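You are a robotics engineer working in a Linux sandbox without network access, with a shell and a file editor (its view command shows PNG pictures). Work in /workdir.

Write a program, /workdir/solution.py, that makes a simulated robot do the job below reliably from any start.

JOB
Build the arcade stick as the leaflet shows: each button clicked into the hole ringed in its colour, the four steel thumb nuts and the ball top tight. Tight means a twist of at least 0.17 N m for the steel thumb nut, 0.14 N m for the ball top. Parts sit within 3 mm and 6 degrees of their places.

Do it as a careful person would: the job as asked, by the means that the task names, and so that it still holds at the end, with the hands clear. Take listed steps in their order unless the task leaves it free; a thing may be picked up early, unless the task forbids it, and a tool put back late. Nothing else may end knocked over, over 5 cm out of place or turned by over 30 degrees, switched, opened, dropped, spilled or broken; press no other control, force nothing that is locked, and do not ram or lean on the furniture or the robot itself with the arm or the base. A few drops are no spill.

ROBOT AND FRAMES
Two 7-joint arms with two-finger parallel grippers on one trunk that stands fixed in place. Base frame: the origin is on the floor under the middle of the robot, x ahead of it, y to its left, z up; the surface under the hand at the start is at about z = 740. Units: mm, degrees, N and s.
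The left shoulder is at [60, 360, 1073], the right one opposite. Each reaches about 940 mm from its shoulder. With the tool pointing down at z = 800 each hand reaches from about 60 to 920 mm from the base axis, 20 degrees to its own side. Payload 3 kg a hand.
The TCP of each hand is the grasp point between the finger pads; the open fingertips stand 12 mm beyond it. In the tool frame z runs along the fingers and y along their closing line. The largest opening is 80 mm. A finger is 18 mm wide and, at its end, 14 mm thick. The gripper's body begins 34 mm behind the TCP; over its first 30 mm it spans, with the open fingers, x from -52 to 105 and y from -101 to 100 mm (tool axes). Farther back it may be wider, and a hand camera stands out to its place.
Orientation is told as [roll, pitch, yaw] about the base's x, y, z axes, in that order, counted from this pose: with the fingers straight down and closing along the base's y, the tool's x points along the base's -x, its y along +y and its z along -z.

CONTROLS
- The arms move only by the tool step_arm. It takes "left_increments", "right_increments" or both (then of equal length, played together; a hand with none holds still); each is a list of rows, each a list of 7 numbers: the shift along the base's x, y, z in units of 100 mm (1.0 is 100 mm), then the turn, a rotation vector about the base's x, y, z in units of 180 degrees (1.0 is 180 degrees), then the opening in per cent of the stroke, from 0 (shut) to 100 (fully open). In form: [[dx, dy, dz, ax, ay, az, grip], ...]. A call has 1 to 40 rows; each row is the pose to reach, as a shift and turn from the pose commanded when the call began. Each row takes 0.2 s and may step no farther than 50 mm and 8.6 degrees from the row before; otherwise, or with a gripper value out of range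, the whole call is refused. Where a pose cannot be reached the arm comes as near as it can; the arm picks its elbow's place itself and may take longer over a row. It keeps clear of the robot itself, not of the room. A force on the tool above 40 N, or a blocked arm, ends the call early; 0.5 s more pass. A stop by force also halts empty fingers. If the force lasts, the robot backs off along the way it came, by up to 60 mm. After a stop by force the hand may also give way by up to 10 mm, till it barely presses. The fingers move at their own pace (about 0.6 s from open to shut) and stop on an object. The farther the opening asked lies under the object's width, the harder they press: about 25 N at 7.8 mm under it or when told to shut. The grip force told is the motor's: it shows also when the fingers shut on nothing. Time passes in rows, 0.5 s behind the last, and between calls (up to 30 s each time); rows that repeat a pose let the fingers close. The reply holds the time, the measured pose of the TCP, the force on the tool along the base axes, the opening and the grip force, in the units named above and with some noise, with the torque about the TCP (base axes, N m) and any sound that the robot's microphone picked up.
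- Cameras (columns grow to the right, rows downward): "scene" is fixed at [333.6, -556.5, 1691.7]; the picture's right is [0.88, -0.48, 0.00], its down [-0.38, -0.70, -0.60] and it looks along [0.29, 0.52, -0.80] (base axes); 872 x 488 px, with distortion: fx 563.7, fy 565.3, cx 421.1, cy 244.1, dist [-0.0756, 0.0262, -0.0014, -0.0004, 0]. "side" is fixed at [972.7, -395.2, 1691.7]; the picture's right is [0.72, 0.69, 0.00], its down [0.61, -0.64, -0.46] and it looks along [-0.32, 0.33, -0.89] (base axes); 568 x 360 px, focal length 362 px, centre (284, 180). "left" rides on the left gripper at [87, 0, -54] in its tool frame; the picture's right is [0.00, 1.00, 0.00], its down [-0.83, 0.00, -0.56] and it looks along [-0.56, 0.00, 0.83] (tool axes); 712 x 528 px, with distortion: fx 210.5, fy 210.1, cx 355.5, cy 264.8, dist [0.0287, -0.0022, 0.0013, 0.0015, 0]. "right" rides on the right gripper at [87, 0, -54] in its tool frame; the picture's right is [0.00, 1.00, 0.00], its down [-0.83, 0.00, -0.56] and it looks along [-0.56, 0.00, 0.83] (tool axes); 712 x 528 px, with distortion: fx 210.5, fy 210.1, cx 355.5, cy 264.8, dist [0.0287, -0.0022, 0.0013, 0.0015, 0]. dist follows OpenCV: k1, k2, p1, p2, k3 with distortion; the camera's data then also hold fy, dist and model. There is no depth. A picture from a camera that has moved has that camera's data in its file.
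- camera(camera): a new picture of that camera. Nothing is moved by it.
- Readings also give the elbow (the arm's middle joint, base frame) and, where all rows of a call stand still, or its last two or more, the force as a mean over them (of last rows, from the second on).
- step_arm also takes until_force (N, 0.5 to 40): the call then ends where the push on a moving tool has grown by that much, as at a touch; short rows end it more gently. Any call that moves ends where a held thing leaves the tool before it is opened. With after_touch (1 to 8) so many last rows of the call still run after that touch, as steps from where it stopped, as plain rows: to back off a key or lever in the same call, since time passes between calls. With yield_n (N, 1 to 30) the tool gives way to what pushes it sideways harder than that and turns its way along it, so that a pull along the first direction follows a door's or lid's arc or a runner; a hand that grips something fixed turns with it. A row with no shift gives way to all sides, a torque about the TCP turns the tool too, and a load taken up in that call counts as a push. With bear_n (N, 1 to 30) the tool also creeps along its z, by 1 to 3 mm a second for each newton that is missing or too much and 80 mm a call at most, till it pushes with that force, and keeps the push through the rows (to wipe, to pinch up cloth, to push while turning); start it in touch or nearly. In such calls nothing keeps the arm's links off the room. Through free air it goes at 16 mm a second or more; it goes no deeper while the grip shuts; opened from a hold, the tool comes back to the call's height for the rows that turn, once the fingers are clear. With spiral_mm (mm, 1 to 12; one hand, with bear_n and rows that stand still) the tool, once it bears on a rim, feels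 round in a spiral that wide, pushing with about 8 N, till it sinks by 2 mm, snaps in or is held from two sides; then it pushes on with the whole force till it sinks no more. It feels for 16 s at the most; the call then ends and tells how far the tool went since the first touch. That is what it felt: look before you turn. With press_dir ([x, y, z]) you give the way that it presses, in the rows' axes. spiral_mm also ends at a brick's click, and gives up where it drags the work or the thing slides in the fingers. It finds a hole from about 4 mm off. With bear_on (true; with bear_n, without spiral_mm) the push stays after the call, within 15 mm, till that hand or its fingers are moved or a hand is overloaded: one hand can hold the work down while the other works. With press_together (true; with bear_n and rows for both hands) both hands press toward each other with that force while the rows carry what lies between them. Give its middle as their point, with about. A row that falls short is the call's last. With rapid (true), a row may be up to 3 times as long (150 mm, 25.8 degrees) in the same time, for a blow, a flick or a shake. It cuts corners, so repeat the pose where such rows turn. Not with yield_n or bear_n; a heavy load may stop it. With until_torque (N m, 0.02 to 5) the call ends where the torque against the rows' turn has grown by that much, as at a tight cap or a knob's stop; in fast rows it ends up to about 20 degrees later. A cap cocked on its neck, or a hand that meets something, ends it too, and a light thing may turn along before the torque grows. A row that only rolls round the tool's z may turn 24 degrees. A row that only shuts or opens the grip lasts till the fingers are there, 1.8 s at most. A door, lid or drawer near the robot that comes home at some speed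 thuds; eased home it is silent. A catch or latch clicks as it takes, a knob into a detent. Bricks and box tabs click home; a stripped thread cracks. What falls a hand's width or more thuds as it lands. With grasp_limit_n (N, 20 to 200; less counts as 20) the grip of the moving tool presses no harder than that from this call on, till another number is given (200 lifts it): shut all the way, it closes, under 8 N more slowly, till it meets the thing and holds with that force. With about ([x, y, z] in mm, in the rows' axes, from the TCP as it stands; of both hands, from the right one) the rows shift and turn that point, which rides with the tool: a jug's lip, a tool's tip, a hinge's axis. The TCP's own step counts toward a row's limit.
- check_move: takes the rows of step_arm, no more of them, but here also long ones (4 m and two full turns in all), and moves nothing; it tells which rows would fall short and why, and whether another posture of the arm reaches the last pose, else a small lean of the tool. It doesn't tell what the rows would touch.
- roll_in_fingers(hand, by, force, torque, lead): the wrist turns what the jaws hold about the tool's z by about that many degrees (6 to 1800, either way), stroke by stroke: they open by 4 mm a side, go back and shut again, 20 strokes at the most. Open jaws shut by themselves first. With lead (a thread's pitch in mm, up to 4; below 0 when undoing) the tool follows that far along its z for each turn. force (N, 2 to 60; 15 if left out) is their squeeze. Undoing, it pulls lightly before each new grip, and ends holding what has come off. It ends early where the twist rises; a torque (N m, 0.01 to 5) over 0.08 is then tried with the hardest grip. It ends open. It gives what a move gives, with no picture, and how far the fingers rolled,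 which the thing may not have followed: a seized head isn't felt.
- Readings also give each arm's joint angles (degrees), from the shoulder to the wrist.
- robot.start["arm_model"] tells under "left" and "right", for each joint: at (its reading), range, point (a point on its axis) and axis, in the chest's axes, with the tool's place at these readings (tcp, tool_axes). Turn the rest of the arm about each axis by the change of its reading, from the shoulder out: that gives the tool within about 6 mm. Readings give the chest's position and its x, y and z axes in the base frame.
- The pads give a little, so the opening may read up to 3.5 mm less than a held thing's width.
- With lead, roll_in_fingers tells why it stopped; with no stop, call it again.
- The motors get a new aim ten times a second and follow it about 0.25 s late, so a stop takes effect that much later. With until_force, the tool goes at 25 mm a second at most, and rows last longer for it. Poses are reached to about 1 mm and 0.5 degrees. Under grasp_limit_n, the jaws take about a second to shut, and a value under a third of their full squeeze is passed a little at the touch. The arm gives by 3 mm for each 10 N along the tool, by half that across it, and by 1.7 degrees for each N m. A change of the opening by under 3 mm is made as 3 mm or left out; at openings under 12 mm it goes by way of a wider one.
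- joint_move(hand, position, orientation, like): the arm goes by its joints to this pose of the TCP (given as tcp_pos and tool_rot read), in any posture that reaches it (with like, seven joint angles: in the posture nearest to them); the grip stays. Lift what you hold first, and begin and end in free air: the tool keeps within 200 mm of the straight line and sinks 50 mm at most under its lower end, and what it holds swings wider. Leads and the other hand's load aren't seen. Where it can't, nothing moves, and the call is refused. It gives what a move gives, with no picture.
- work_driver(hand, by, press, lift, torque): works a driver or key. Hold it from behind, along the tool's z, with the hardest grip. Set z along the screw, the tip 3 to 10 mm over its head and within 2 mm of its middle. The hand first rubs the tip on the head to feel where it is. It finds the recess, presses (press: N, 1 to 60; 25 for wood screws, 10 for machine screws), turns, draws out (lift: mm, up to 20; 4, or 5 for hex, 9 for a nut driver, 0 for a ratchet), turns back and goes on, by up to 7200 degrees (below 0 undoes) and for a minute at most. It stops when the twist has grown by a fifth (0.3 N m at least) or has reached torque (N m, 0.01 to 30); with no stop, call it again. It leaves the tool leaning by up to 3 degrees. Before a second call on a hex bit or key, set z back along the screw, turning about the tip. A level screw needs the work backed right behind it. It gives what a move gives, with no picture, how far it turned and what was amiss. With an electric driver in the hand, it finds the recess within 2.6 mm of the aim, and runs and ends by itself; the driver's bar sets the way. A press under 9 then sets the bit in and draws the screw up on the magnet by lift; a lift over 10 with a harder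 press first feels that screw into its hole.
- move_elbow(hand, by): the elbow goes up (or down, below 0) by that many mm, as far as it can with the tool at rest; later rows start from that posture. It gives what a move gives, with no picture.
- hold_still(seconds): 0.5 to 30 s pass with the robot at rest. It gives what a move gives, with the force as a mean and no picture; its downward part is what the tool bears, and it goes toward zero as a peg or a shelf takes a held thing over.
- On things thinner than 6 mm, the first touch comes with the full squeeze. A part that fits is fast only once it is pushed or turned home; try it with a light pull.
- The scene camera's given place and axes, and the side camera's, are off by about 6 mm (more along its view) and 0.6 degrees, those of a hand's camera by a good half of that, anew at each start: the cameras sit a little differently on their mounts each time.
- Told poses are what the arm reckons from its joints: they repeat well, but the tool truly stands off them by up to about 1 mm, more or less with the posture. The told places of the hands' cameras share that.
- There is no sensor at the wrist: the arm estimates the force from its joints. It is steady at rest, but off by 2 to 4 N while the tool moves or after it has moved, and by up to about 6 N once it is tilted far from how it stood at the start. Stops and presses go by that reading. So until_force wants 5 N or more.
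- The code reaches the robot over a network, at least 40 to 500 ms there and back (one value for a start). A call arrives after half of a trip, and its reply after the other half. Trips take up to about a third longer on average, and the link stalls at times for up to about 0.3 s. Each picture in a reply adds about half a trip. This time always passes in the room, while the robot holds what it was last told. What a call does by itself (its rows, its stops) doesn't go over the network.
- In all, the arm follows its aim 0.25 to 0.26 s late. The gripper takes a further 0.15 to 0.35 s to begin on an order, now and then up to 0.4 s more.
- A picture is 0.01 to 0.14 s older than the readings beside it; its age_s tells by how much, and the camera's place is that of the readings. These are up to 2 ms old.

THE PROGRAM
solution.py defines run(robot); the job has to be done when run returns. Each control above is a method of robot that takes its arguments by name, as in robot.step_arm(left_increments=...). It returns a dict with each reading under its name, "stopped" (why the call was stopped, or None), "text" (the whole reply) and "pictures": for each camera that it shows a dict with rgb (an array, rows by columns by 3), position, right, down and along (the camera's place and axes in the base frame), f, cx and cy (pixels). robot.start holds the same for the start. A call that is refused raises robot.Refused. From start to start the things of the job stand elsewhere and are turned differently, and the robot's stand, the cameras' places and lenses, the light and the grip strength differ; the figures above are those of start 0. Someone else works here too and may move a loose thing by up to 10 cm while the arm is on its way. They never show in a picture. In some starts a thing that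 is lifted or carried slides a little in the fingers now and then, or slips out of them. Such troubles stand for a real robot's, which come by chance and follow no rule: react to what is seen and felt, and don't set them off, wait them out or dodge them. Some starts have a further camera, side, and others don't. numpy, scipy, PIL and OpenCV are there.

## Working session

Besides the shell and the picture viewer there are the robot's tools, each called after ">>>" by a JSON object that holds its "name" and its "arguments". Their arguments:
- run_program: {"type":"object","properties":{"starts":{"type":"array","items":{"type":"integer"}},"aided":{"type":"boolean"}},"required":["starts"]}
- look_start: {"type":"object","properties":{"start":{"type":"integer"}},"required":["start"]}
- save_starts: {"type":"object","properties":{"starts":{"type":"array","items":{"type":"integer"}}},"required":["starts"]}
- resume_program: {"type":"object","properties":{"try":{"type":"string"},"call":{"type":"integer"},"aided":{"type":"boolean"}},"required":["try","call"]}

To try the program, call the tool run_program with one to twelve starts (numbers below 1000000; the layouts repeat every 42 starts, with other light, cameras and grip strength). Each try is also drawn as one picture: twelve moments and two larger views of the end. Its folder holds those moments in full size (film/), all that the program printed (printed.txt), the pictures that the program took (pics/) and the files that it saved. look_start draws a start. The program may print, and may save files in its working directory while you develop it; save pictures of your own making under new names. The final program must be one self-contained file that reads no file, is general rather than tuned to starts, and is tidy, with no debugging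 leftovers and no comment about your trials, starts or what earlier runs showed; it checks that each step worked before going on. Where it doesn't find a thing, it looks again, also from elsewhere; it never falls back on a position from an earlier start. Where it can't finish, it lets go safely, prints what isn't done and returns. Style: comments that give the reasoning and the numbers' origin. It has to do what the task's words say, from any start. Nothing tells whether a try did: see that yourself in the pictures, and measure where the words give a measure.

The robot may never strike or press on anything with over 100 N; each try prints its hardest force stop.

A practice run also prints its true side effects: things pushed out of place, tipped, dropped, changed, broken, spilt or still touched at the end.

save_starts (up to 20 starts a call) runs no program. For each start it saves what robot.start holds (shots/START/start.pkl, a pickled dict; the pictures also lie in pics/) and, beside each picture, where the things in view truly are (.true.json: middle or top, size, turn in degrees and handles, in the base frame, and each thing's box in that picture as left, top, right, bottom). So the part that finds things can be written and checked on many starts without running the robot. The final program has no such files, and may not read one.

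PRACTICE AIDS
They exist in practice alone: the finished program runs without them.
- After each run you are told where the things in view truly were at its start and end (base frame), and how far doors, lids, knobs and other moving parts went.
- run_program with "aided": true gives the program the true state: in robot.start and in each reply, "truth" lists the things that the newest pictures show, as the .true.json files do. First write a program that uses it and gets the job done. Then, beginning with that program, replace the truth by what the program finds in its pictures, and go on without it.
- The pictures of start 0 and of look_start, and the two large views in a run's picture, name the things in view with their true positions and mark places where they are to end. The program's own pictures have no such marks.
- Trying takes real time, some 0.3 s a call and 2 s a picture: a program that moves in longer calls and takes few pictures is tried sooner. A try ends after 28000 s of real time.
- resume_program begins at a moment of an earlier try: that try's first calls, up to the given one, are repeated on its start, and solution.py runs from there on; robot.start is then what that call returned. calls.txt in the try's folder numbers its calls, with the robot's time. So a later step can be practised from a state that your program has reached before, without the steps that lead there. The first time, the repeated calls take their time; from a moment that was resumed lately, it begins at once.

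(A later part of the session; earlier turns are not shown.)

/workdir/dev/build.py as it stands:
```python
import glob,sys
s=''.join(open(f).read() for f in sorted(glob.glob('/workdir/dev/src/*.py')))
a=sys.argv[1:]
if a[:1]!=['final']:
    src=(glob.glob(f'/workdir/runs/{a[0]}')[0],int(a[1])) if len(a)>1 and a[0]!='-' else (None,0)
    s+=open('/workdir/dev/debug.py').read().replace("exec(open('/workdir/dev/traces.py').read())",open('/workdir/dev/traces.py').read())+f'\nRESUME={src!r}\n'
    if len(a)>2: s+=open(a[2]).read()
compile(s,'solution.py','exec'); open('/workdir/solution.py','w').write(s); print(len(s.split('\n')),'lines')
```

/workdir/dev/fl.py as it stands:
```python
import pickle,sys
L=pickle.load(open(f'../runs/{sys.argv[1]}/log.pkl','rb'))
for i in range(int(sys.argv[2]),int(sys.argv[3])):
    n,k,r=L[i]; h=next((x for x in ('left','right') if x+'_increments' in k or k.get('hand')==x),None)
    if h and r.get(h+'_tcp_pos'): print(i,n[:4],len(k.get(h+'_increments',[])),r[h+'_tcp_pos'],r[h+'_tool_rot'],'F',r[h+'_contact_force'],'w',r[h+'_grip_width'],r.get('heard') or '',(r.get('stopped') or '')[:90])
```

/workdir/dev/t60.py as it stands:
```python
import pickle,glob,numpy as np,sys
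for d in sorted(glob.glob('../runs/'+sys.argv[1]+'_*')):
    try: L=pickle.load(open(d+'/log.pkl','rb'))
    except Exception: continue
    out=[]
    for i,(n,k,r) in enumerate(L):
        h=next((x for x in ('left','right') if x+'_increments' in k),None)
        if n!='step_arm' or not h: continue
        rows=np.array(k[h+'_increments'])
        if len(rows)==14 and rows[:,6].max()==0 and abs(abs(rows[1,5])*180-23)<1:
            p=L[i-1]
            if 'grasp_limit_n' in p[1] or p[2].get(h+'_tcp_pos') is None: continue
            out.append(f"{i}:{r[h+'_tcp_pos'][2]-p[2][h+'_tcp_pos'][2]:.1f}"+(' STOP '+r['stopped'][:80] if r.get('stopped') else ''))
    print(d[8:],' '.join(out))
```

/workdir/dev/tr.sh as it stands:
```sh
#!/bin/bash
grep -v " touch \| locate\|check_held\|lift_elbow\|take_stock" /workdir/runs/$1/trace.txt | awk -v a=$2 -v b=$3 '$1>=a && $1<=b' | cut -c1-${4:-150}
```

>>> {"name": "resume_program", "arguments": {"try": "075_start108", "call": 283}}

```text
start 108: the program ran to its end; ended at 1078 s after 144 calls; force stops 0; side effects: none; picture: runs/080_start108/film.png
truly, at the start (base frame, mm): lever unit middle [751.0, 203.0, 780.0], turned -105.0 degrees; encoder board middle [733.0, 61.0, 759.0], turned 3.0 degrees; shaft sleeve middle [812.0, -287.0, 757.0], turned -105.0 degrees; dust washer middle [739.0, -62.0, 757.0], turned -87.0 degrees; control panel middle [635.0, 353.0, 768.0], turned -7.0 degrees; steel thumb nut middle [744.0, -333.0, 746.0], turned 84.0 degrees; steel thumb nut middle [780.0, -128.0, 746.0], turned 62.0 degrees; steel thumb nut middle [424.0, -78.0, 746.0], turned 158.0 degrees; steel thumb nut middle [655.0, -191.0, 746.0], turned -92.0 degrees; red arcade button middle [560.0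, -151.0, 755.0], turned 93.0 degrees; yellow arcade button middle [498.0, -335.0, 755.0], turned 110.0 degrees; blue arcade button middle [587.0, -377.0, 755.0], turned 154.0 degrees; white arcade button middle [319.0, -166.0, 755.0], turned -119.0 degrees; blue arcade button middle [419.0, -197.0, 755.0], turned 40.0 degrees; white arcade button middle [714.0, -169.0, 755.0], turned 135.0 degrees; red arcade button middle [610.0, -157.0, 755.0], turned -90.0 degrees
truly, at the end (base frame, mm): lever unit middle [591.0, 125.0, 786.0], turned -91.0 degrees; encoder board middle [590.0, 5.0, 760.0], turned -90.0 degrees; shaft sleeve middle [812.0, -287.0, 757.0], turned -105.0 degrees; dust washer middle [739.0, -62.0, 757.0], turned -87.0 degrees; control panel middle [595.0, 49.0, 788.0], turned -90.0 degrees; steel thumb nut middle [662.0, 162.0, 796.0], turned -133.0 degrees; steel thumb nut middle [662.0, -62.0, 796.0], turned 37.0 degrees; steel thumb nut middle [528.0, 162.0, 796.0], turned -143.0 degrees; steel thumb nut middle [528.0, -62.0, 796.0], turned 76.0 degrees; red arcade button middle [560.0, -151.0, 755.0], turned 93.0 degrees; yellow arcade button middle [498.0, -335.0, 755.0], turned 110.0 degrees; blue arcade button middle [587.0, -377.0, 755.0], turned 154.0 degrees; white arcade button middle [319.0, -166.0, 755.0], turned -119.0 degrees; blue arcade button middle [419.0, -197.0, 755.0], turned 40.0 degrees; white arcade button middle [714.0, -169.0, 755.0], turned 135.0 degrees; red arcade button middle [610.0, -157.0, 755.0], turned -90.0 degrees
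Stopped: end of test.
Not done, still to be set in: 2 x red button, 2 x yellow button, 2 x blue button, 2 x white button, 2 x black button, 1 x ball top, 1 x sleeve, 1 x washer.
calls 428 real 455 cpu 47
```

```bash
cd /workdir/dev; grep "start_thread\|feels\|screw" ../runs/080_start108/trace.txt | cut -c1-200; python3 fl.py 080_start108 284 302; grep -c . ../runs/080_start108/printed.txt; python3 t60.py 080
```

```text
179 373s feels_twist False ['fingers rolled: 60.0', 'strokes: 3']
200 440s feels_twist True ['fingers rolled: 2.0', 'strokes: 2']
264 610s feels_twist True ['fingers rolled: 21.0', 'strokes: 2']
286 672s start_thread (1,) [0.87 0.9  7.99] F[-0.7  1.  12. ] []
290 691s start_thread (3.8,) [0.77 1.4  7.59] F[-1.1  1.7  9.6] []
330 826s feels_twist True ['fingers rolled: 2.0', 'strokes: 2']
330 826s screw ok
377 917s start_thread (1,) [ 1.02 -0.12  8.18] F[-2.2 -0.4 11.2] []
381 936s start_thread (3.8,) [0.22 0.88 7.68] F[-0.8  2.1  7. ] []
421 1065s feels_twist True ['fingers rolled: 17.0', 'strokes: 2']
421 1065s screw ok
284 step 3 [528.6, -61.0, 814.7] [-0.1, 0.2, -132.4] F [-2.0, 1.6, 2.1] w 21.8  
285 step 2 [529.0, -61.3, 812.0] [-0.2, 0.2, -132.4] F [-0.8, 1.7, 2.1] w 21.8  
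286 step 24 [529.9, -60.4, 810.1] [-0.1, 0.4, -132.4] F [-0.7, 1.0, 12.0] w 21.8  
287 step 14 [528.9, -59.8, 810.5] [0.0, 0.6, -71.9] F [-2.1, -1.0, 2.3] w 21.8  
288 step 14 [529.8, -59.8, 809.8] [0.1, 0.5, -132.4] F [-1.0, 1.9, 0.7] w 21.4  
289 step 40 [529.9, -59.8, 809.7] [-0.1, 0.1, -132.4] F [-6.1, -5.6, 12.3] w 21.4  
290 step 13 [529.8, -59.9, 809.7] [-0.2, 0.4, -132.3] F [-1.1, 1.7, 9.6] w 21.4  
291 step 14 [527.3, -59.5, 808.6] [-0.1, 0.5, -71.0] F [-7.4, -1.0, 0.3] w 21.4  
292 step 16 [529.0, -59.5, 808.0] [-0.4, 0.3, -131.6] F [-0.1, 0.7, 0.8] w 31.6  
293 step 4 [529.3, -59.8, 808.8] [-0.4, 0.3, -132.4] F [0.4, -1.2, 1.0] w 21.4  
294 step 14 [527.1, -59.2, 807.9] [0.0, 0.4, -71.9] F [-5.3, -2.6, 2.1] w 21.4  
295 step 16 [529.8, -60.3, 807.7] [-0.3, 0.3, -132.1] F [0.2, 0.1, 1.0] w 31.6  
296 step 4 [529.6, -59.4, 807.6] [-0.2, 0.3, -132.2] F [-1.2, 0.1, 1.9] w 21.4  
297 step 14 [527.6, -59.1, 807.0] [-0.2, 0.5, -71.4] F [-4.5, -1.2, 1.6] w 21.4  
298 step 16 [529.5, -60.2, 807.0] [-0.1, 0.5, -131.8] F [-0.9, 0.9, 0.3] w 31.6  
299 step 4 [529.5, -59.7, 807.0] [-0.1, 0.5, -132.5] F [-1.1, 1.2, 0.4] w 21.4  
300 step 14 [527.3, -59.3, 806.3] [-0.3, 0.4, -71.4] F [-5.1, -2.4, 0.7] w 21.4  
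301 step 16 [530.3, -60.3, 806.3] [-0.3, 0.3, -131.8] F [-0.4, -0.6, 1.5] w 31.6  
3
080_start108 225:-0.9 287:0.4 288:-0.7 291:-1.1 379:-0.2 382:-1.3
```

```bash
cd /workdir/dev; python3 build.py
```

```text
2222 lines
```

>>> {"name": "run_program", "arguments": {"starts": [113,114,115,116,117,118,119,120]}}

```text
start 113: the program ran to its end; ended at 1778 s after 887 calls; force stops 0; side effects: none; picture: runs/081_start113/film.png
truly, at the start (base frame, mm): lever unit middle [798.0, 161.0, 780.0], turned -68.0 degrees; encoder board middle [796.0, -115.0, 757.0], turned -159.0 degrees; shaft sleeve middle [785.0, -250.0, 757.0], turned 65.0 degrees; dust washer middle [800.0, -66.0, 757.0], turned -91.0 degrees; control panel middle [631.0, 311.0, 768.0], turned 0.0 degrees; steel thumb nut middle [773.0, -135.0, 746.0], turned -91.0 degrees; steel thumb nut middle [785.0, -208.0, 746.0], turned -133.0 degrees; steel thumb nut middle [803.0, -375.0, 746.0], turned 125.0 degrees; steel thumb nut middle [691.0, -120.0, 746.0], turned 179.0 degrees; red arcade button middle [563.0, -188.0, 755.0], turned 125.0 degrees; yellow arcade button middle [459.0, -27.0, 755.0], turned 115.0 degrees; blue arcade button middle [503.0, -123.0, 755.0], turned -3.0 degrees; white arcade button middle [440.0, 53.0, 755.0], turned 126.0 degrees; blue arcade button middle [592.0, -265.0, 755.0], turned 70.0 degrees; white arcade button middle [671.0, -237.0, 755.0], turned 14.0 degrees; red arcade button middle [672.0, -315.0, 755.0], turned -102.0 degrees
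truly, at the end (base frame, mm): lever unit middle [640.0, 129.0, 786.0], turned -89.0 degrees; encoder board middle [638.0, 8.0, 760.0], turned -90.0 degrees; shaft sleeve middle [640.0, 129.0, 801.0], turned 74.0 degrees; dust washer middle [640.0, 129.0, 791.0], turned -48.0 degrees; control panel middle [643.0, 53.0, 788.0], turned -90.0 degrees; steel thumb nut middle [576.0, -59.0, 796.0], turned 9.0 degrees; steel thumb nut middle [577.0, 165.0, 796.0], turned -87.0 degrees; steel thumb nut middle [710.0, -59.0, 796.0], turned 125.0 degrees; steel thumb nut middle [711.0, 165.0, 796.0], turned -31.0 degrees; red arcade button middle [651.0, 71.0, 784.0], turned 125.0 degrees; yellow arcade button middle [619.0, -43.0, 784.0], turned 116.0 degrees; blue arcade button middle [613.0, 71.0, 784.0], turned -63.0 degrees; white arcade button middle [625.0, 33.0, 784.0], turned -174.0 degrees; blue arcade button middle [663.0, -5.0, 784.0], turned 102.0 degrees; white arcade button middle [657.0, -43.0, 784.0], turned 59.0 degrees; red arcade button middle [625.0, -5.0, 784.0], turned -101.0 degrees
thumb nut: the thumb nut has slipped out of the fingers
The arcade stick is built.
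calls 888 real 1370 cpu 120

start 114: the program ran to its end; ended at 4709 s after 1872 calls; force stops 0; side effects: none; picture: runs/081_start114/film.png
truly, at the start (base frame, mm): lever unit middle [759.0, 112.0, 780.0], turned -66.0 degrees; encoder board middle [762.0, -25.0, 759.0], turned 64.0 degrees; shaft sleeve middle [764.0, -306.0, 757.0], turned 149.0 degrees; dust washer middle [745.0, -111.0, 757.0], turned -90.0 degrees; control panel middle [565.0, 317.0, 768.0], turned -14.0 degrees; steel thumb nut middle [561.0, -349.0, 746.0], turned -158.0 degrees; steel thumb nut middle [689.0, -411.0, 746.0], turned 66.0 degrees; steel thumb nut middle [688.0, -288.0, 746.0], turned 108.0 degrees; steel thumb nut middle [739.0, -355.0, 746.0], turned -158.0 degrees; red arcade button middle [819.0, -325.0, 755.0], turned -178.0 degrees; yellow arcade button middle [596.0, -182.0, 755.0], turned 22.0 degrees; blue arcade button middle [521.0, -239.0, 755.0], turned -132.0 degrees; white arcade button middle [487.0, -346.0, 755.0], turned -89.0 degrees; blue arcade button middle [779.0, -253.0, 755.0], turned -122.0 degrees; white arcade button middle [431.0, -69.0, 755.0], turned 92.0 degrees; red arcade button middle [657.0, -213.0, 755.0], turned 55.0 degrees
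truly, at the end (base frame, mm): lever unit middle [593.0, 76.0, 786.0], turned -90.0 degrees; encoder board middle [591.0, -45.0, 760.0], turned -91.0 degrees; shaft sleeve middle [764.0, -306.0, 757.0], turned 149.0 degrees; dust washer middle [745.0, -111.0, 757.0], turned -90.0 degrees; control panel middle [597.0, 0.0, 788.0], turned -90.0 degrees; steel thumb nut middle [528.0, -111.0, 796.0], turned 4.0 degrees; steel thumb nut middle [530.0, 113.0, 796.0], turned -110.0 degrees; steel thumb nut middle [664.0, 111.0, 796.0], turned -33.0 degrees; steel thumb nut middle [364.0, 62.0, 751.0], turned 64.0 degrees; red arcade button middle [819.0, -325.0, 755.0], turned -178.0 degrees; yellow arcade button middle [596.0, -182.0, 755.0], turned 22.0 degrees; blue arcade button middle [521.0, -239.0, 755.0], turned -132.0 degrees; white arcade button middle [487.0, -346.0, 755.0], turned -89.0 degrees; blue arcade button middle [779.0, -253.0, 755.0], turned -122.0 degrees; white arcade button middle [431.0, -69.0, 755.0], turned 92.0 degrees; red arcade button middle [657.0, -213.0, 755.0], turned 55.0 degrees
thumb nut: the thumb nut has slipped out of the fingers
thumb nut: the thumb nut can't be got into a good grip
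thumb nut: the fingers read 0.0 mm on the thumb nut
thumb nut: there is no way to grasp the thumb nut
thumb nut: the thumb nut can't be got into a good grip
thumb nut: there is no way to grasp the thumb nut
thumb nut: the thumb nut can't be got into a good grip
Stopped: the thumb nut could not be set in.
Not done, still to be set in: 2 x red button, 2 x yellow button, 2 x blue button, 2 x white button, 2 x black button, 1 x ball top, 1 x thumb nut, 1 x sleeve, 1 x washer.
calls 1873 real 4501 cpu 2672

start 115: the program ran to its end; ended at 2266 s after 1013 calls; force stops 1, the hardest at 50 N; side effects: none; picture: runs/081_start115/film.png
truly, at the start (base frame, mm): lever unit middle [740.0, 115.0, 780.0], turned -75.0 degrees; encoder board middle [752.0, -60.0, 759.0], turned -177.0 degrees; shaft sleeve middle [622.0, -387.0, 757.0], turned -153.0 degrees; dust washer middle [749.0, -159.0, 757.0], turned -83.0 degrees; control panel middle [619.0, 284.0, 768.0], turned 12.0 degrees; steel thumb nut middle [425.0, -107.0, 746.0], turned 173.0 degrees; steel thumb nut middle [421.0, 18.0, 746.0], turned -109.0 degrees; steel thumb nut middle [790.0, -367.0, 746.0], turned 145.0 degrees; steel thumb nut middle [869.0, -347.0, 746.0], turned 37.0 degrees; red arcade button middle [653.0, -174.0, 755.0], turned 102.0 degrees; yellow arcade button middle [439.0, -322.0, 755.0], turned -66.0 degrees; blue arcade button middle [614.0, -301.0, 755.0], turned -149.0 degrees; white arcade button middle [409.0, -252.0, 755.0], turned -180.0 degrees; blue arcade button middle [660.0, -234.0, 755.0], turned 10.0 degrees; white arcade button middle [466.0, -397.0, 755.0], turned 26.0 degrees; red arcade button middle [540.0, -405.0, 755.0], turned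 -95.0 degrees
truly, at the end (base frame, mm): lever unit middle [591.0, 75.0, 786.0], turned -90.0 degrees; encoder board middle [589.0, -45.0, 760.0], turned -90.0 degrees; shaft sleeve middle [622.0, -387.0, 757.0], turned -153.0 degrees; dust washer middle [749.0, -159.0, 757.0], turned -83.0 degrees; control panel middle [595.0, -1.0, 788.0], turned -90.0 degrees; steel thumb nut middle [662.0, 111.0, 796.0], turned -114.0 degrees; steel thumb nut middle [528.0, 112.0, 796.0], turned -62.0 degrees; steel thumb nut middle [527.0, -112.0, 796.0], turned -69.0 degrees; steel thumb nut middle [661.0, -113.0, 796.0], turned -163.0 degrees; red arcade button middle [653.0, -174.0, 755.0], turned 102.0 degrees; yellow arcade button middle [439.0, -322.0, 755.0], turned -66.0 degrees; blue arcade button middle [614.0, -301.0, 755.0], turned -149.0 degrees; white arcade button middle [577.0, -21.0, 784.0], turned -152.0 degrees; blue arcade button middle [565.0, 17.0, 784.0], turned -36.0 degrees; white arcade button middle [365.0, 120.0, 755.0], turned 82.0 degrees; red arcade button middle [603.0, 17.0, 784.0], turned -81.0 degrees
thumb nut: the thumb nut has slipped out of the fingers
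white button: the white button has slipped out of the fingers
white button: the white button has slipped out of the fingers
white button: the right arm was stopped on its way: stopped in row 3 (right hand): the force on the tool passed its limit at 50 N (the readings are from after the stop); the commanded pose is now the measured one
white button: the white button does not go in
white button: the white button does not go in
white button: the white button does not go in
Stopped: the white button could not be set in.
Not done, still to be set in: 1 x red button, 1 x yellow button, 1 x blue button, 2 x white button, 2 x black button, 1 x ball top, 1 x sleeve, 1 x washer.
calls 1014 real 1754 cpu 431

start 116: the program ran to its end; ended at 2011 s after 883 calls; force stops 0; side effects: none; picture: runs/081_start116/film.png
truly, at the start (base frame, mm): lever unit middle [740.0, 122.0, 780.0], turned -170.0 degrees; encoder board middle [742.0, 34.0, 760.0], turned 18.0 degrees; shaft sleeve middle [768.0, -36.0, 763.0], turned 39.0 degrees; dust washer middle [730.0, -106.0, 757.0], turned -93.0 degrees; control panel middle [631.0, 303.0, 768.0], turned 9.0 degrees; steel thumb nut middle [708.0, -296.0, 746.0], turned 34.0 degrees; steel thumb nut middle [573.0, -349.0, 746.0], turned 130.0 degrees; steel thumb nut middle [603.0, -300.0, 746.0], turned -85.0 degrees; steel thumb nut middle [668.0, -189.0, 746.0], turned -70.0 degrees; red arcade button middle [647.0, -243.0, 755.0], turned 164.0 degrees; yellow arcade button middle [552.0, -281.0, 755.0], turned -169.0 degrees; blue arcade button middle [655.0, -307.0, 755.0], turned 65.0 degrees; white arcade button middle [713.0, -348.0, 755.0], turned -17.0 degrees; blue arcade button middle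 [741.0, -234.0, 755.0], turned 120.0 degrees; white arcade button middle [864.0, -334.0, 755.0], turned 6.0 degrees; red arcade button middle [425.0, -167.0, 755.0], turned 94.0 degrees
truly, at the end (base frame, mm): lever unit middle [590.0, 77.0, 786.0], turned 179.0 degrees; encoder board middle [587.0, -44.0, 760.0], turned -91.0 degrees; shaft sleeve middle [590.0, 77.0, 801.0], turned 108.0 degrees; dust washer middle [589.0, 76.0, 791.0], turned -34.0 degrees; control panel middle [594.0, 1.0, 788.0], turned -91.0 degrees; steel thumb nut middle [525.0, -111.0, 796.0], turned 174.0 degrees; steel thumb nut middle [661.0, 112.0, 796.0], turned -84.0 degrees; steel thumb nut middle [527.0, 113.0, 796.0], turned 106.0 degrees; steel thumb nut middle [659.0, -112.0, 796.0], turned 23.0 degrees; red arcade button middle [602.0, 19.0, 784.0], turned 163.0 degrees; yellow arcade button middle [613.0, -19.0, 784.0], turned -125.0 degrees; blue arcade button middle [613.0, -57.0, 784.0], turned 109.0 degrees; white arcade button middle [575.0, -19.0, 784.0], turned 87.0 degrees; blue arcade button middle [564.0, 19.0, 784.0], turned 74.0 degrees; white arcade button middle [607.0, -95.0, 784.0], turned 80.0 degrees; red arcade button middle [575.0, -57.0, 784.0], turned 64.0 degrees
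The arcade stick is built.
calls 884 real 1499 cpu 96

start 117: the program ran to its end; ended at 1765 s after 776 calls; force stops 0; side effects: none; picture: runs/081_start117/film.png
truly, at the start (base frame, mm): lever unit middle [745.0, 154.0, 780.0], turned -114.0 degrees; encoder board middle [776.0, -177.0, 749.0], turned -71.0 degrees; shaft sleeve middle [458.0, 6.0, 757.0], turned -116.0 degrees; dust washer middle [745.0, -111.0, 757.0], turned -90.0 degrees; control panel middle [577.0, 310.0, 768.0], turned 4.0 degrees; steel thumb nut middle [586.0, -261.0, 746.0], turned 155.0 degrees; steel thumb nut middle [713.0, -335.0, 746.0], turned 101.0 degrees; steel thumb nut middle [665.0, -402.0, 746.0], turned 76.0 degrees; steel thumb nut middle [688.0, -189.0, 746.0], turned 154.0 degrees; red arcade button middle [623.0, -182.0, 755.0], turned 82.0 degrees; yellow arcade button middle [787.0, -263.0, 755.0], turned 103.0 degrees; blue arcade button middle [714.0, -421.0, 755.0], turned 100.0 degrees; white arcade button middle [391.0, -121.0, 755.0], turned 38.0 degrees; blue arcade button middle [381.0, -281.0, 755.0], turned -156.0 degrees; white arcade button middle [637.0, -308.0, 755.0], turned 1.0 degrees; red arcade button middle [415.0, -354.0, 755.0], turned -170.0 degrees
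truly, at the end (base frame, mm): lever unit middle [593.0, 75.0, 786.0], turned 179.0 degrees; encoder board middle [590.0, -46.0, 760.0], turned -91.0 degrees; shaft sleeve middle [458.0, 6.0, 757.0], turned -116.0 degrees; dust washer middle [745.0, -111.0, 757.0], turned -90.0 degrees; control panel middle [596.0, -2.0, 788.0], turned -91.0 degrees; steel thumb nut middle [531.0, 112.0, 796.0], turned -120.0 degrees; steel thumb nut middle [665.0, 109.0, 796.0], turned -110.0 degrees; steel thumb nut middle [527.0, -112.0, 796.0], turned -61.0 degrees; steel thumb nut middle [661.0, -115.0, 796.0], turned -112.0 degrees; red arcade button middle [577.0, -59.0, 784.0], turned 37.0 degrees; yellow arcade button middle [570.0, -97.0, 784.0], turned 131.0 degrees; blue arcade button middle [615.0, -60.0, 784.0], turned 143.0 degrees; white arcade button middle [608.0, -98.0, 784.0], turned 67.0 degrees; blue arcade button middle [566.0, 17.0, 784.0], turned 159.0 degrees; white arcade button middle [578.0, -21.0, 784.0], turned 105.0 degrees; red arcade button middle [604.0, 16.0, 784.0], turned -156.0 degrees
black button: the black button has shifted in the fingers
black button: the black button has shifted in the fingers
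black button: the black button has shifted in the fingers
black button: the black button has shifted in the fingers
black button: the black button has shifted in the fingers
black button: the black button has shifted in the fingers
Stopped: the black button could not be set in.
Not done, still to be set in: 2 x black button, 1 x ball top, 1 x sleeve, 1 x washer.
calls 777 real 1226 cpu 48

start 118: the program ran to its end; ended at 1629 s after 816 calls; force stops 0; side effects: none; picture: runs/081_start118/film.png
truly, at the start (base frame, mm): lever unit middle [749.0, 218.0, 780.0], turned 64.0 degrees; encoder board middle [727.0, 6.0, 752.0], turned -81.0 degrees; shaft sleeve middle [648.0, -148.0, 757.0], turned -127.0 degrees; dust washer middle [757.0, -46.0, 757.0], turned -92.0 degrees; control panel middle [570.0, 394.0, 768.0], turned 10.0 degrees; steel thumb nut middle [527.0, -65.0, 746.0], turned -49.0 degrees; steel thumb nut middle [603.0, -77.0, 746.0], turned 20.0 degrees; steel thumb nut middle [412.0, 27.0, 746.0], turned 145.0 degrees; steel thumb nut middle [769.0, -133.0, 746.0], turned 128.0 degrees; red arcade button middle [593.0, -212.0, 755.0], turned 177.0 degrees; yellow arcade button middle [453.0, 95.0, 755.0], turned -63.0 degrees; blue arcade button middle [451.0, -247.0, 755.0], turned 85.0 degrees; white arcade button middle [536.0, -132.0, 755.0], turned 9.0 degrees; blue arcade button middle [452.0, -104.0, 755.0], turned -100.0 degrees; white arcade button middle [710.0, -220.0, 755.0], turned -146.0 degrees; red arcade button middle [523.0, -196.0, 755.0], turned 167.0 degrees
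truly, at the end (base frame, mm): lever unit middle [592.0, 176.0, 786.0], turned 1.0 degrees; encoder board middle [590.0, 55.0, 760.0], turned -91.0 degrees; shaft sleeve middle [592.0, 177.0, 801.0], turned -31.0 degrees; dust washer middle [592.0, 177.0, 791.0], turned -32.0 degrees; control panel middle [595.0, 100.0, 788.0], turned -90.0 degrees; steel thumb nut middle [662.0, -12.0, 796.0], turned 102.0 degrees; steel thumb nut middle [663.0, 212.0, 796.0], turned 167.0 degrees; steel thumb nut middle [529.0, 212.0, 796.0], turned -158.0 degrees; steel thumb nut middle [528.0, -12.0, 796.0], turned -52.0 degrees; red arcade button middle [577.0, 42.0, 784.0], turned -108.0 degrees; yellow arcade button middle [615.0, 80.0, 784.0], turned -123.0 degrees; blue arcade button middle [566.0, 118.0, 784.0], turned -154.0 degrees; white arcade button middle [577.0, 80.0, 784.0], turned 84.0 degrees; blue arcade button middle [615.0, 42.0, 784.0], turned -100.0 degrees; white arcade button middle [609.0, 4.0, 784.0], turned -102.0 degrees; red arcade button middle [604.0, 118.0, 784.0], turned -177.0 degrees
The arcade stick is built.
calls 817 real 1329 cpu 78

start 119: the program ran to its end; ended at 2063 s after 957 calls; force stops 0; side effects: none; picture: runs/081_start119/film.png
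truly, at the start (base frame, mm): lever unit middle [737.0, 238.0, 780.0], turned -92.0 degrees; encoder board middle [762.0, 58.0, 761.0], turned -89.0 degrees; shaft sleeve middle [561.0, -285.0, 757.0], turned 45.0 degrees; dust washer middle [764.0, -53.0, 757.0], turned -89.0 degrees; control panel middle [643.0, 392.0, 768.0], turned 5.0 degrees; steel thumb nut middle [483.0, -66.0, 746.0], turned 180.0 degrees; steel thumb nut middle [531.0, -333.0, 746.0], turned 88.0 degrees; steel thumb nut middle [712.0, -133.0, 746.0], turned -140.0 degrees; steel thumb nut middle [587.0, -220.0, 746.0], turned 2.0 degrees; red arcade button middle [638.0, -221.0, 755.0], turned 82.0 degrees; yellow arcade button middle [610.0, -64.0, 755.0], turned 85.0 degrees; blue arcade button middle [730.0, -255.0, 755.0], turned -94.0 degrees; white arcade button middle [468.0, -119.0, 755.0], turned -19.0 degrees; blue arcade button middle [544.0, -73.0, 755.0], turned -139.0 degrees; white arcade button middle [436.0, 91.0, 755.0], turned 88.0 degrees; red arcade button middle [680.0, -76.0, 755.0], turned 98.0 degrees
truly, at the end (base frame, mm): lever unit middle [591.0, 177.0, 786.0], turned -89.0 degrees; encoder board middle [590.0, 56.0, 760.0], turned -90.0 degrees; shaft sleeve middle [591.0, 178.0, 801.0], turned 166.0 degrees; dust washer middle [592.0, 178.0, 791.0], turned 2.0 degrees; control panel middle [595.0, 101.0, 788.0], turned -90.0 degrees; steel thumb nut middle [662.0, 213.0, 796.0], turned 114.0 degrees; steel thumb nut middle [662.0, -11.0, 796.0], turned 36.0 degrees; steel thumb nut middle [528.0, -11.0, 796.0], turned -16.0 degrees; steel thumb nut middle [528.0, 213.0, 796.0], turned -159.0 degrees; red arcade button middle [603.0, 119.0, 784.0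], turned 82.0 degrees; yellow arcade button middle [615.0, 81.0, 784.0], turned 99.0 degrees; blue arcade button middle [565.0, 119.0, 784.0], turned -139.0 degrees; white arcade button middle [577.0, 81.0, 784.0], turned 52.0 degrees; blue arcade button middle [615.0, 43.0, 784.0], turned -138.0 degrees; white arcade button middle [609.0, 5.0, 784.0], turned 46.0 degrees; red arcade button middle [577.0, 43.0, 784.0], turned 127.0 degrees
thumb nut: the thumb nut has slipped out of the fingers
sleeve: the sleeve has slipped out of the fingers
washer: the washer does not go in
The arcade stick is built.
calls 958 real 1495 cpu 92

start 120: the program ran to its end; ended at 1504 s after 754 calls; force stops 0; side effects: none; picture: runs/081_start120/film.png
truly, at the start (base frame, mm): lever unit middle [804.0, 137.0, 780.0], turned -90.0 degrees; encoder board middle [797.0, 6.0, 761.0], turned 50.0 degrees; shaft sleeve middle [867.0, -386.0, 757.0], turned -44.0 degrees; dust washer middle [803.0, -106.0, 757.0], turned -93.0 degrees; control panel middle [697.0, 279.0, 768.0], turned -3.0 degrees; steel thumb nut middle [720.0, -175.0, 746.0], turned -173.0 degrees; steel thumb nut middle [726.0, -235.0, 746.0], turned 81.0 degrees; steel thumb nut middle [739.0, -277.0, 746.0], turned 9.0 degrees; steel thumb nut middle [583.0, -170.0, 746.0], turned 135.0 degrees; red arcade button middle [404.0, -228.0, 755.0], turned -5.0 degrees; yellow arcade button middle [508.0, 70.0, 755.0], turned 148.0 degrees; blue arcade button middle [768.0, -173.0, 755.0], turned -172.0 degrees; white arcade button middle [544.0, -264.0, 755.0], turned -49.0 degrees; blue arcade button middle [824.0, -170.0, 755.0], turned 6.0 degrees; white arcade button middle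 [490.0, -94.0, 755.0], turned 46.0 degrees; red arcade button middle [651.0, -213.0, 755.0], turned 122.0 degrees
truly, at the end (base frame, mm): lever unit middle [639.0, 73.0, 786.0], turned -91.0 degrees; encoder board middle [637.0, -47.0, 760.0], turned -91.0 degrees; shaft sleeve middle [639.0, 73.0, 801.0], turned 29.0 degrees; dust washer middle [638.0, 73.0, 791.0], turned -47.0 degrees; control panel middle [642.0, -3.0, 788.0], turned -91.0 degrees; steel thumb nut middle [708.0, -116.0, 796.0], turned -108.0 degrees; steel thumb nut middle [574.0, -114.0, 796.0], turned 145.0 degrees; steel thumb nut middle [576.0, 110.0, 796.0], turned 123.0 degrees; steel thumb nut middle [710.0, 108.0, 796.0], turned -83.0 degrees; red arcade button middle [624.0, -61.0, 784.0], turned -20.0 degrees; yellow arcade button middle [617.0, -99.0, 784.0], turned 28.0 degrees; blue arcade button middle [613.0, 15.0, 784.0], turned -158.0 degrees; white arcade button middle [624.0, -23.0, 784.0], turned 41.0 degrees; blue arcade button middle [662.0, -62.0, 784.0], turned 96.0 degrees; white arcade button middle [655.0, -100.0, 784.0], turned 120.0 degrees; red arcade button middle [651.0, 15.0, 784.0], turned 105.0 degrees
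The arcade stick is built.
calls 755 real 1220 cpu 69
```

```bash
cd /workdir/dev; grep -n "black\|check_held\|fit_held" ../runs/081_start117/trace.txt | tail -32 | cut -c1-170
```

```text
239:615 1426s check_held TROUBLE the black button has shifted in the fingers
240:615 1426s mount TROUBLE the black button has shifted in the fingers
243:630 1462s take_stock sleeve 459,6 0.92; ball t 931,-277 0.99; washer 745,-112 0.72; black  474,-138 0.62; black  366,100 1.00 MISSING []
245:631 1462s best_grasp black button mounting=True right cost 0.8 w18.0 at (366.1,100.1,777.0) y104.8 t0.0 to (654.0,5.5,804.7) y14.0 t0.0
249:641 1478s fit_held [-0.93  0.05 37.45] [-0.07 -0.25 45.38] 0.49 w17.4 f30.4
251:644 1486s check_held [-0.95  0.05 37.91] [-0.07 -0.25 45.38] 0.43 w17.4
253:646 1489s check_held TROUBLE the black button has shifted in the fingers
254:646 1489s mount TROUBLE the black button has shifted in the fingers
257:661 1525s take_stock sleeve 459,6 0.92; ball t 931,-277 0.99; washer 745,-112 0.72; black  474,-138 0.62; black  367,100 1.00 MISSING []
259:662 1525s best_grasp black button mounting=True right cost 0.8 w18.0 at (366.6,99.7,777.0) y105.2 t0.0 to (654.5,5.5,804.5) y14.0 t0.0
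263:671 1540s fit_held [-0.13 -0.22 37.56] [ 0.22  0.01 44.95] 0.57 w17.4 f29.7
265:674 1548s check_held [-0.13 -0.22 37.48] [ 0.22  0.01 44.95] 0.42 w17.4
267:676 1551s check_held TROUBLE the black button has shifted in the fingers
268:676 1551s mount TROUBLE the black button has shifted in the fingers
271:691 1587s take_stock sleeve 459,6 0.92; ball t 931,-277 0.99; washer 745,-112 0.72; black  474,-138 0.62; black  366,100 1.00 MISSING []
273:692 1587s best_grasp black button mounting=True right cost 0.8 w18.0 at (366.2,100.3,777.0) y105.1 t0.0 to (654.2,5.4,804.4) y14.0 t0.0
277:702 1603s fit_held [-0.53  0.01 37.78] [-0.03 -0.12 45.05] 0.56 w17.4 f30.1
279:705 1611s check_held [-0.53  0.01 37.88] [-0.03 -0.12 45.05] 0.42 w17.4
281:707 1614s check_held TROUBLE the black button has shifted in the fingers
282:707 1614s mount TROUBLE the black button has shifted in the fingers
285:722 1651s take_stock sleeve 459,6 0.92; ball t 931,-277 0.99; washer 745,-112 0.72; black  474,-138 0.62; black  366,100 1.00 MISSING []
287:723 1651s best_grasp black button mounting=True right cost 0.8 w18.0 at (366.3,99.9,777.0) y105.2 t0.0 to (654.2,5.5,804.4) y14.0 t0.0
291:732 1666s fit_held [-0.4  -0.03 37.23] [ 0.13 -0.07 44.79] 0.48 w17.4 f30.0
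293:735 1674s check_held [-0.4  -0.03 37.31] [ 0.13 -0.07 44.79] 0.39 w17.4
295:737 1677s check_held TROUBLE the black button has shifted in the fingers
296:737 1677s mount TROUBLE the black button has shifted in the fingers
299:752 1713s take_stock sleeve 459,6 0.92; ball t 931,-277 0.99; washer 745,-112 0.72; black  474,-138 0.62; black  366,100 1.00 MISSING []
301:753 1713s best_grasp black button mounting=True right cost 0.8 w18.0 at (365.9,100.1,777.0) y104.9 t0.0 to (654.2,5.4,804.6) y13.9 t0.0
305:763 1730s fit_held [-1.45 -0.07 37.86] [-0.24 -0.4  45.43] 0.51 w17.4 f30.3
307:766 1738s check_held [-1.45 -0.06 37.87] [-0.24 -0.4  45.43] 0.36 w17.4
309:768 1740s check_held TROUBLE the black button has shifted in the fingers
310:768 1740s mount TROUBLE the black button has shifted in the fingers
```

```bash
cd /workdir/dev; grep -n "slipped" ../runs/081_start114/trace.txt | cut -c1-120; ./tr.sh 081_start114 330 700 170 | head -90
```

```text
88:246 470s mount TROUBLE the thumb nut has slipped out of the fingers
347 768s STOP roll_in_fingers the twist at the wrist rose to the torque asked for
347 768s feels_twist True ['fingers rolled: 2.0', 'strokes: 2']
347 768s screw ok
350 772s mount ok
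351 772s best_grasp thumb nut mounting=True right cost 1.4 w21.3 at (561.8,-348.3,753.1) y45.0 t0.0 to (529.4,-110.2,803.5) y74.5 t0.0
354 779s follow (561.4,-348.6,739.8) y0.0 t0.0 0.99 True
356 782s follow (561.5,-348.5,740.2) y-0.0 t0.0 0.50 True
361 788s fit_held [ 0.27  0.01 13.71] [-0.2   0.13 44.76] 0.79 w21.4 f29.2
361 788s pick ok
370 807s start_thread (1,) [-0.5   0.21  6.23] F[-3.9 -1.1  4.5] []
410 938s STOP roll_in_fingers the twist at the wrist rose to the torque asked for
410 938s feels_twist True ['fingers rolled: 48.0', 'strokes: 2']
410 938s screw ok
413 941s mount ok
436 971s search done
436 971s best_grasp thumb nut mounting=True none
437 971s best_grasp thumb nut mounting=False left cost 14.1 w21.9 at (534.6,4.0,807.5) y-158.5 t28.6 to (360.0,55.1,757.3) y-145.4 t45.2
439 1004s follow (524.1,3.0,799.0) y-88.5 t71.1 0.00 False
439 1004s pick ok
464 1043s search done
490 1108s search done
490 1108s best_grasp thumb nut mounting=True none
492 1142s best_grasp thumb nut mounting=False right cost 5.7 w21.3 at (574.1,-489.2,760.3) y-90.5 t44.8 to (370.7,58.5,757.3) y151.1 t21.0
495 1146s follow (573.9,-474.9,750.1) y-0.9 t65.7 0.11 False
495 1146s pick ok
519 1178s search done
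544 1246s search done
544 1246s best_grasp thumb nut mounting=True none
545 1246s best_grasp thumb nut mounting=False left cost 9.7 w21.3 at (598.9,-1.3,808.2) y-121.5 t10.4 to (363.2,57.6,757.2) y-151.3 t45.0
547 1278s follow (593.9,-9.6,800.5) y-32.1 t86.7 0.00 False
547 1278s pick ok
550 1285s best_grasp thumb nut mounting=True right cost 1.5 w21.3 at (478.5,-177.8,753.2) y90.0 t0.0 to (663.7,-112.1,803.1) y29.5 t0.0
553 1291s follow (478.5,-177.8,740.0) y-0.0 t0.0 0.00 False
553 1291s pick ok
577 1321s search done
577 1321s best_grasp thumb nut mounting=True none
579 1355s best_grasp thumb nut mounting=False right cost 5.2 w21.2 at (569.4,-484.3,768.3) y-88.6 t45.3 to (369.3,58.9,756.3) y148.9 t17.3
582 1359s follow (569.4,-470.8,759.1) y2.4 t62.6 0.08 False
582 1359s pick ok
604 1389s search done
629 1457s search done
629 1457s best_grasp thumb nut mounting=True none
631 1492s best_grasp thumb nut mounting=False right cost 5.0 w21.2 at (478.7,-485.0,761.7) y-91.8 t40.3 to (369.7,58.8,756.0) y148.7 t20.0
634 1496s follow (479.1,-472.2,751.7) y-0.3 t60.3 0.08 False
634 1496s pick ok
659 1528s search done
659 1528s best_grasp thumb nut mounting=True none
661 1562s best_grasp thumb nut mounting=False right cost 11.1 w21.2 at (542.2,112.8,809.0) y-0.2 t30.4 to (361.5,63.9,756.7) y147.5 t45.0
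664 1568s follow (555.5,120.7,800.9) y86.6 t83.0 0.47 False
664 1568s pick ok
664 1568s best_grasp thumb nut mounting=True none
665 1568s best_grasp thumb nut mounting=False right cost 11.6 w22.9 at (546.7,120.6,808.9) y23.2 t21.9 to (360.9,63.0,755.5) y151.6 t45.0
668 1587s follow (555.5,120.7,800.9) y86.6 t83.0 0.02 False
668 1587s pick ok
668 1587s mount TROUBLE the thumb nut can't be got into a good grip
678 1604s recover done
678 1604s best_grasp thumb nut mounting=True none
679 1604s best_grasp thumb nut mounting=False right cost 10.7 w20.8 at (559.7,119.7,806.0) y178.1 t15.0 to (360.6,64.1,757.8) y150.3 t45.0
682 1638s follow (550.1,119.8,795.1) y-90.1 t89.0 0.00 False
682 1638s pick ok
```

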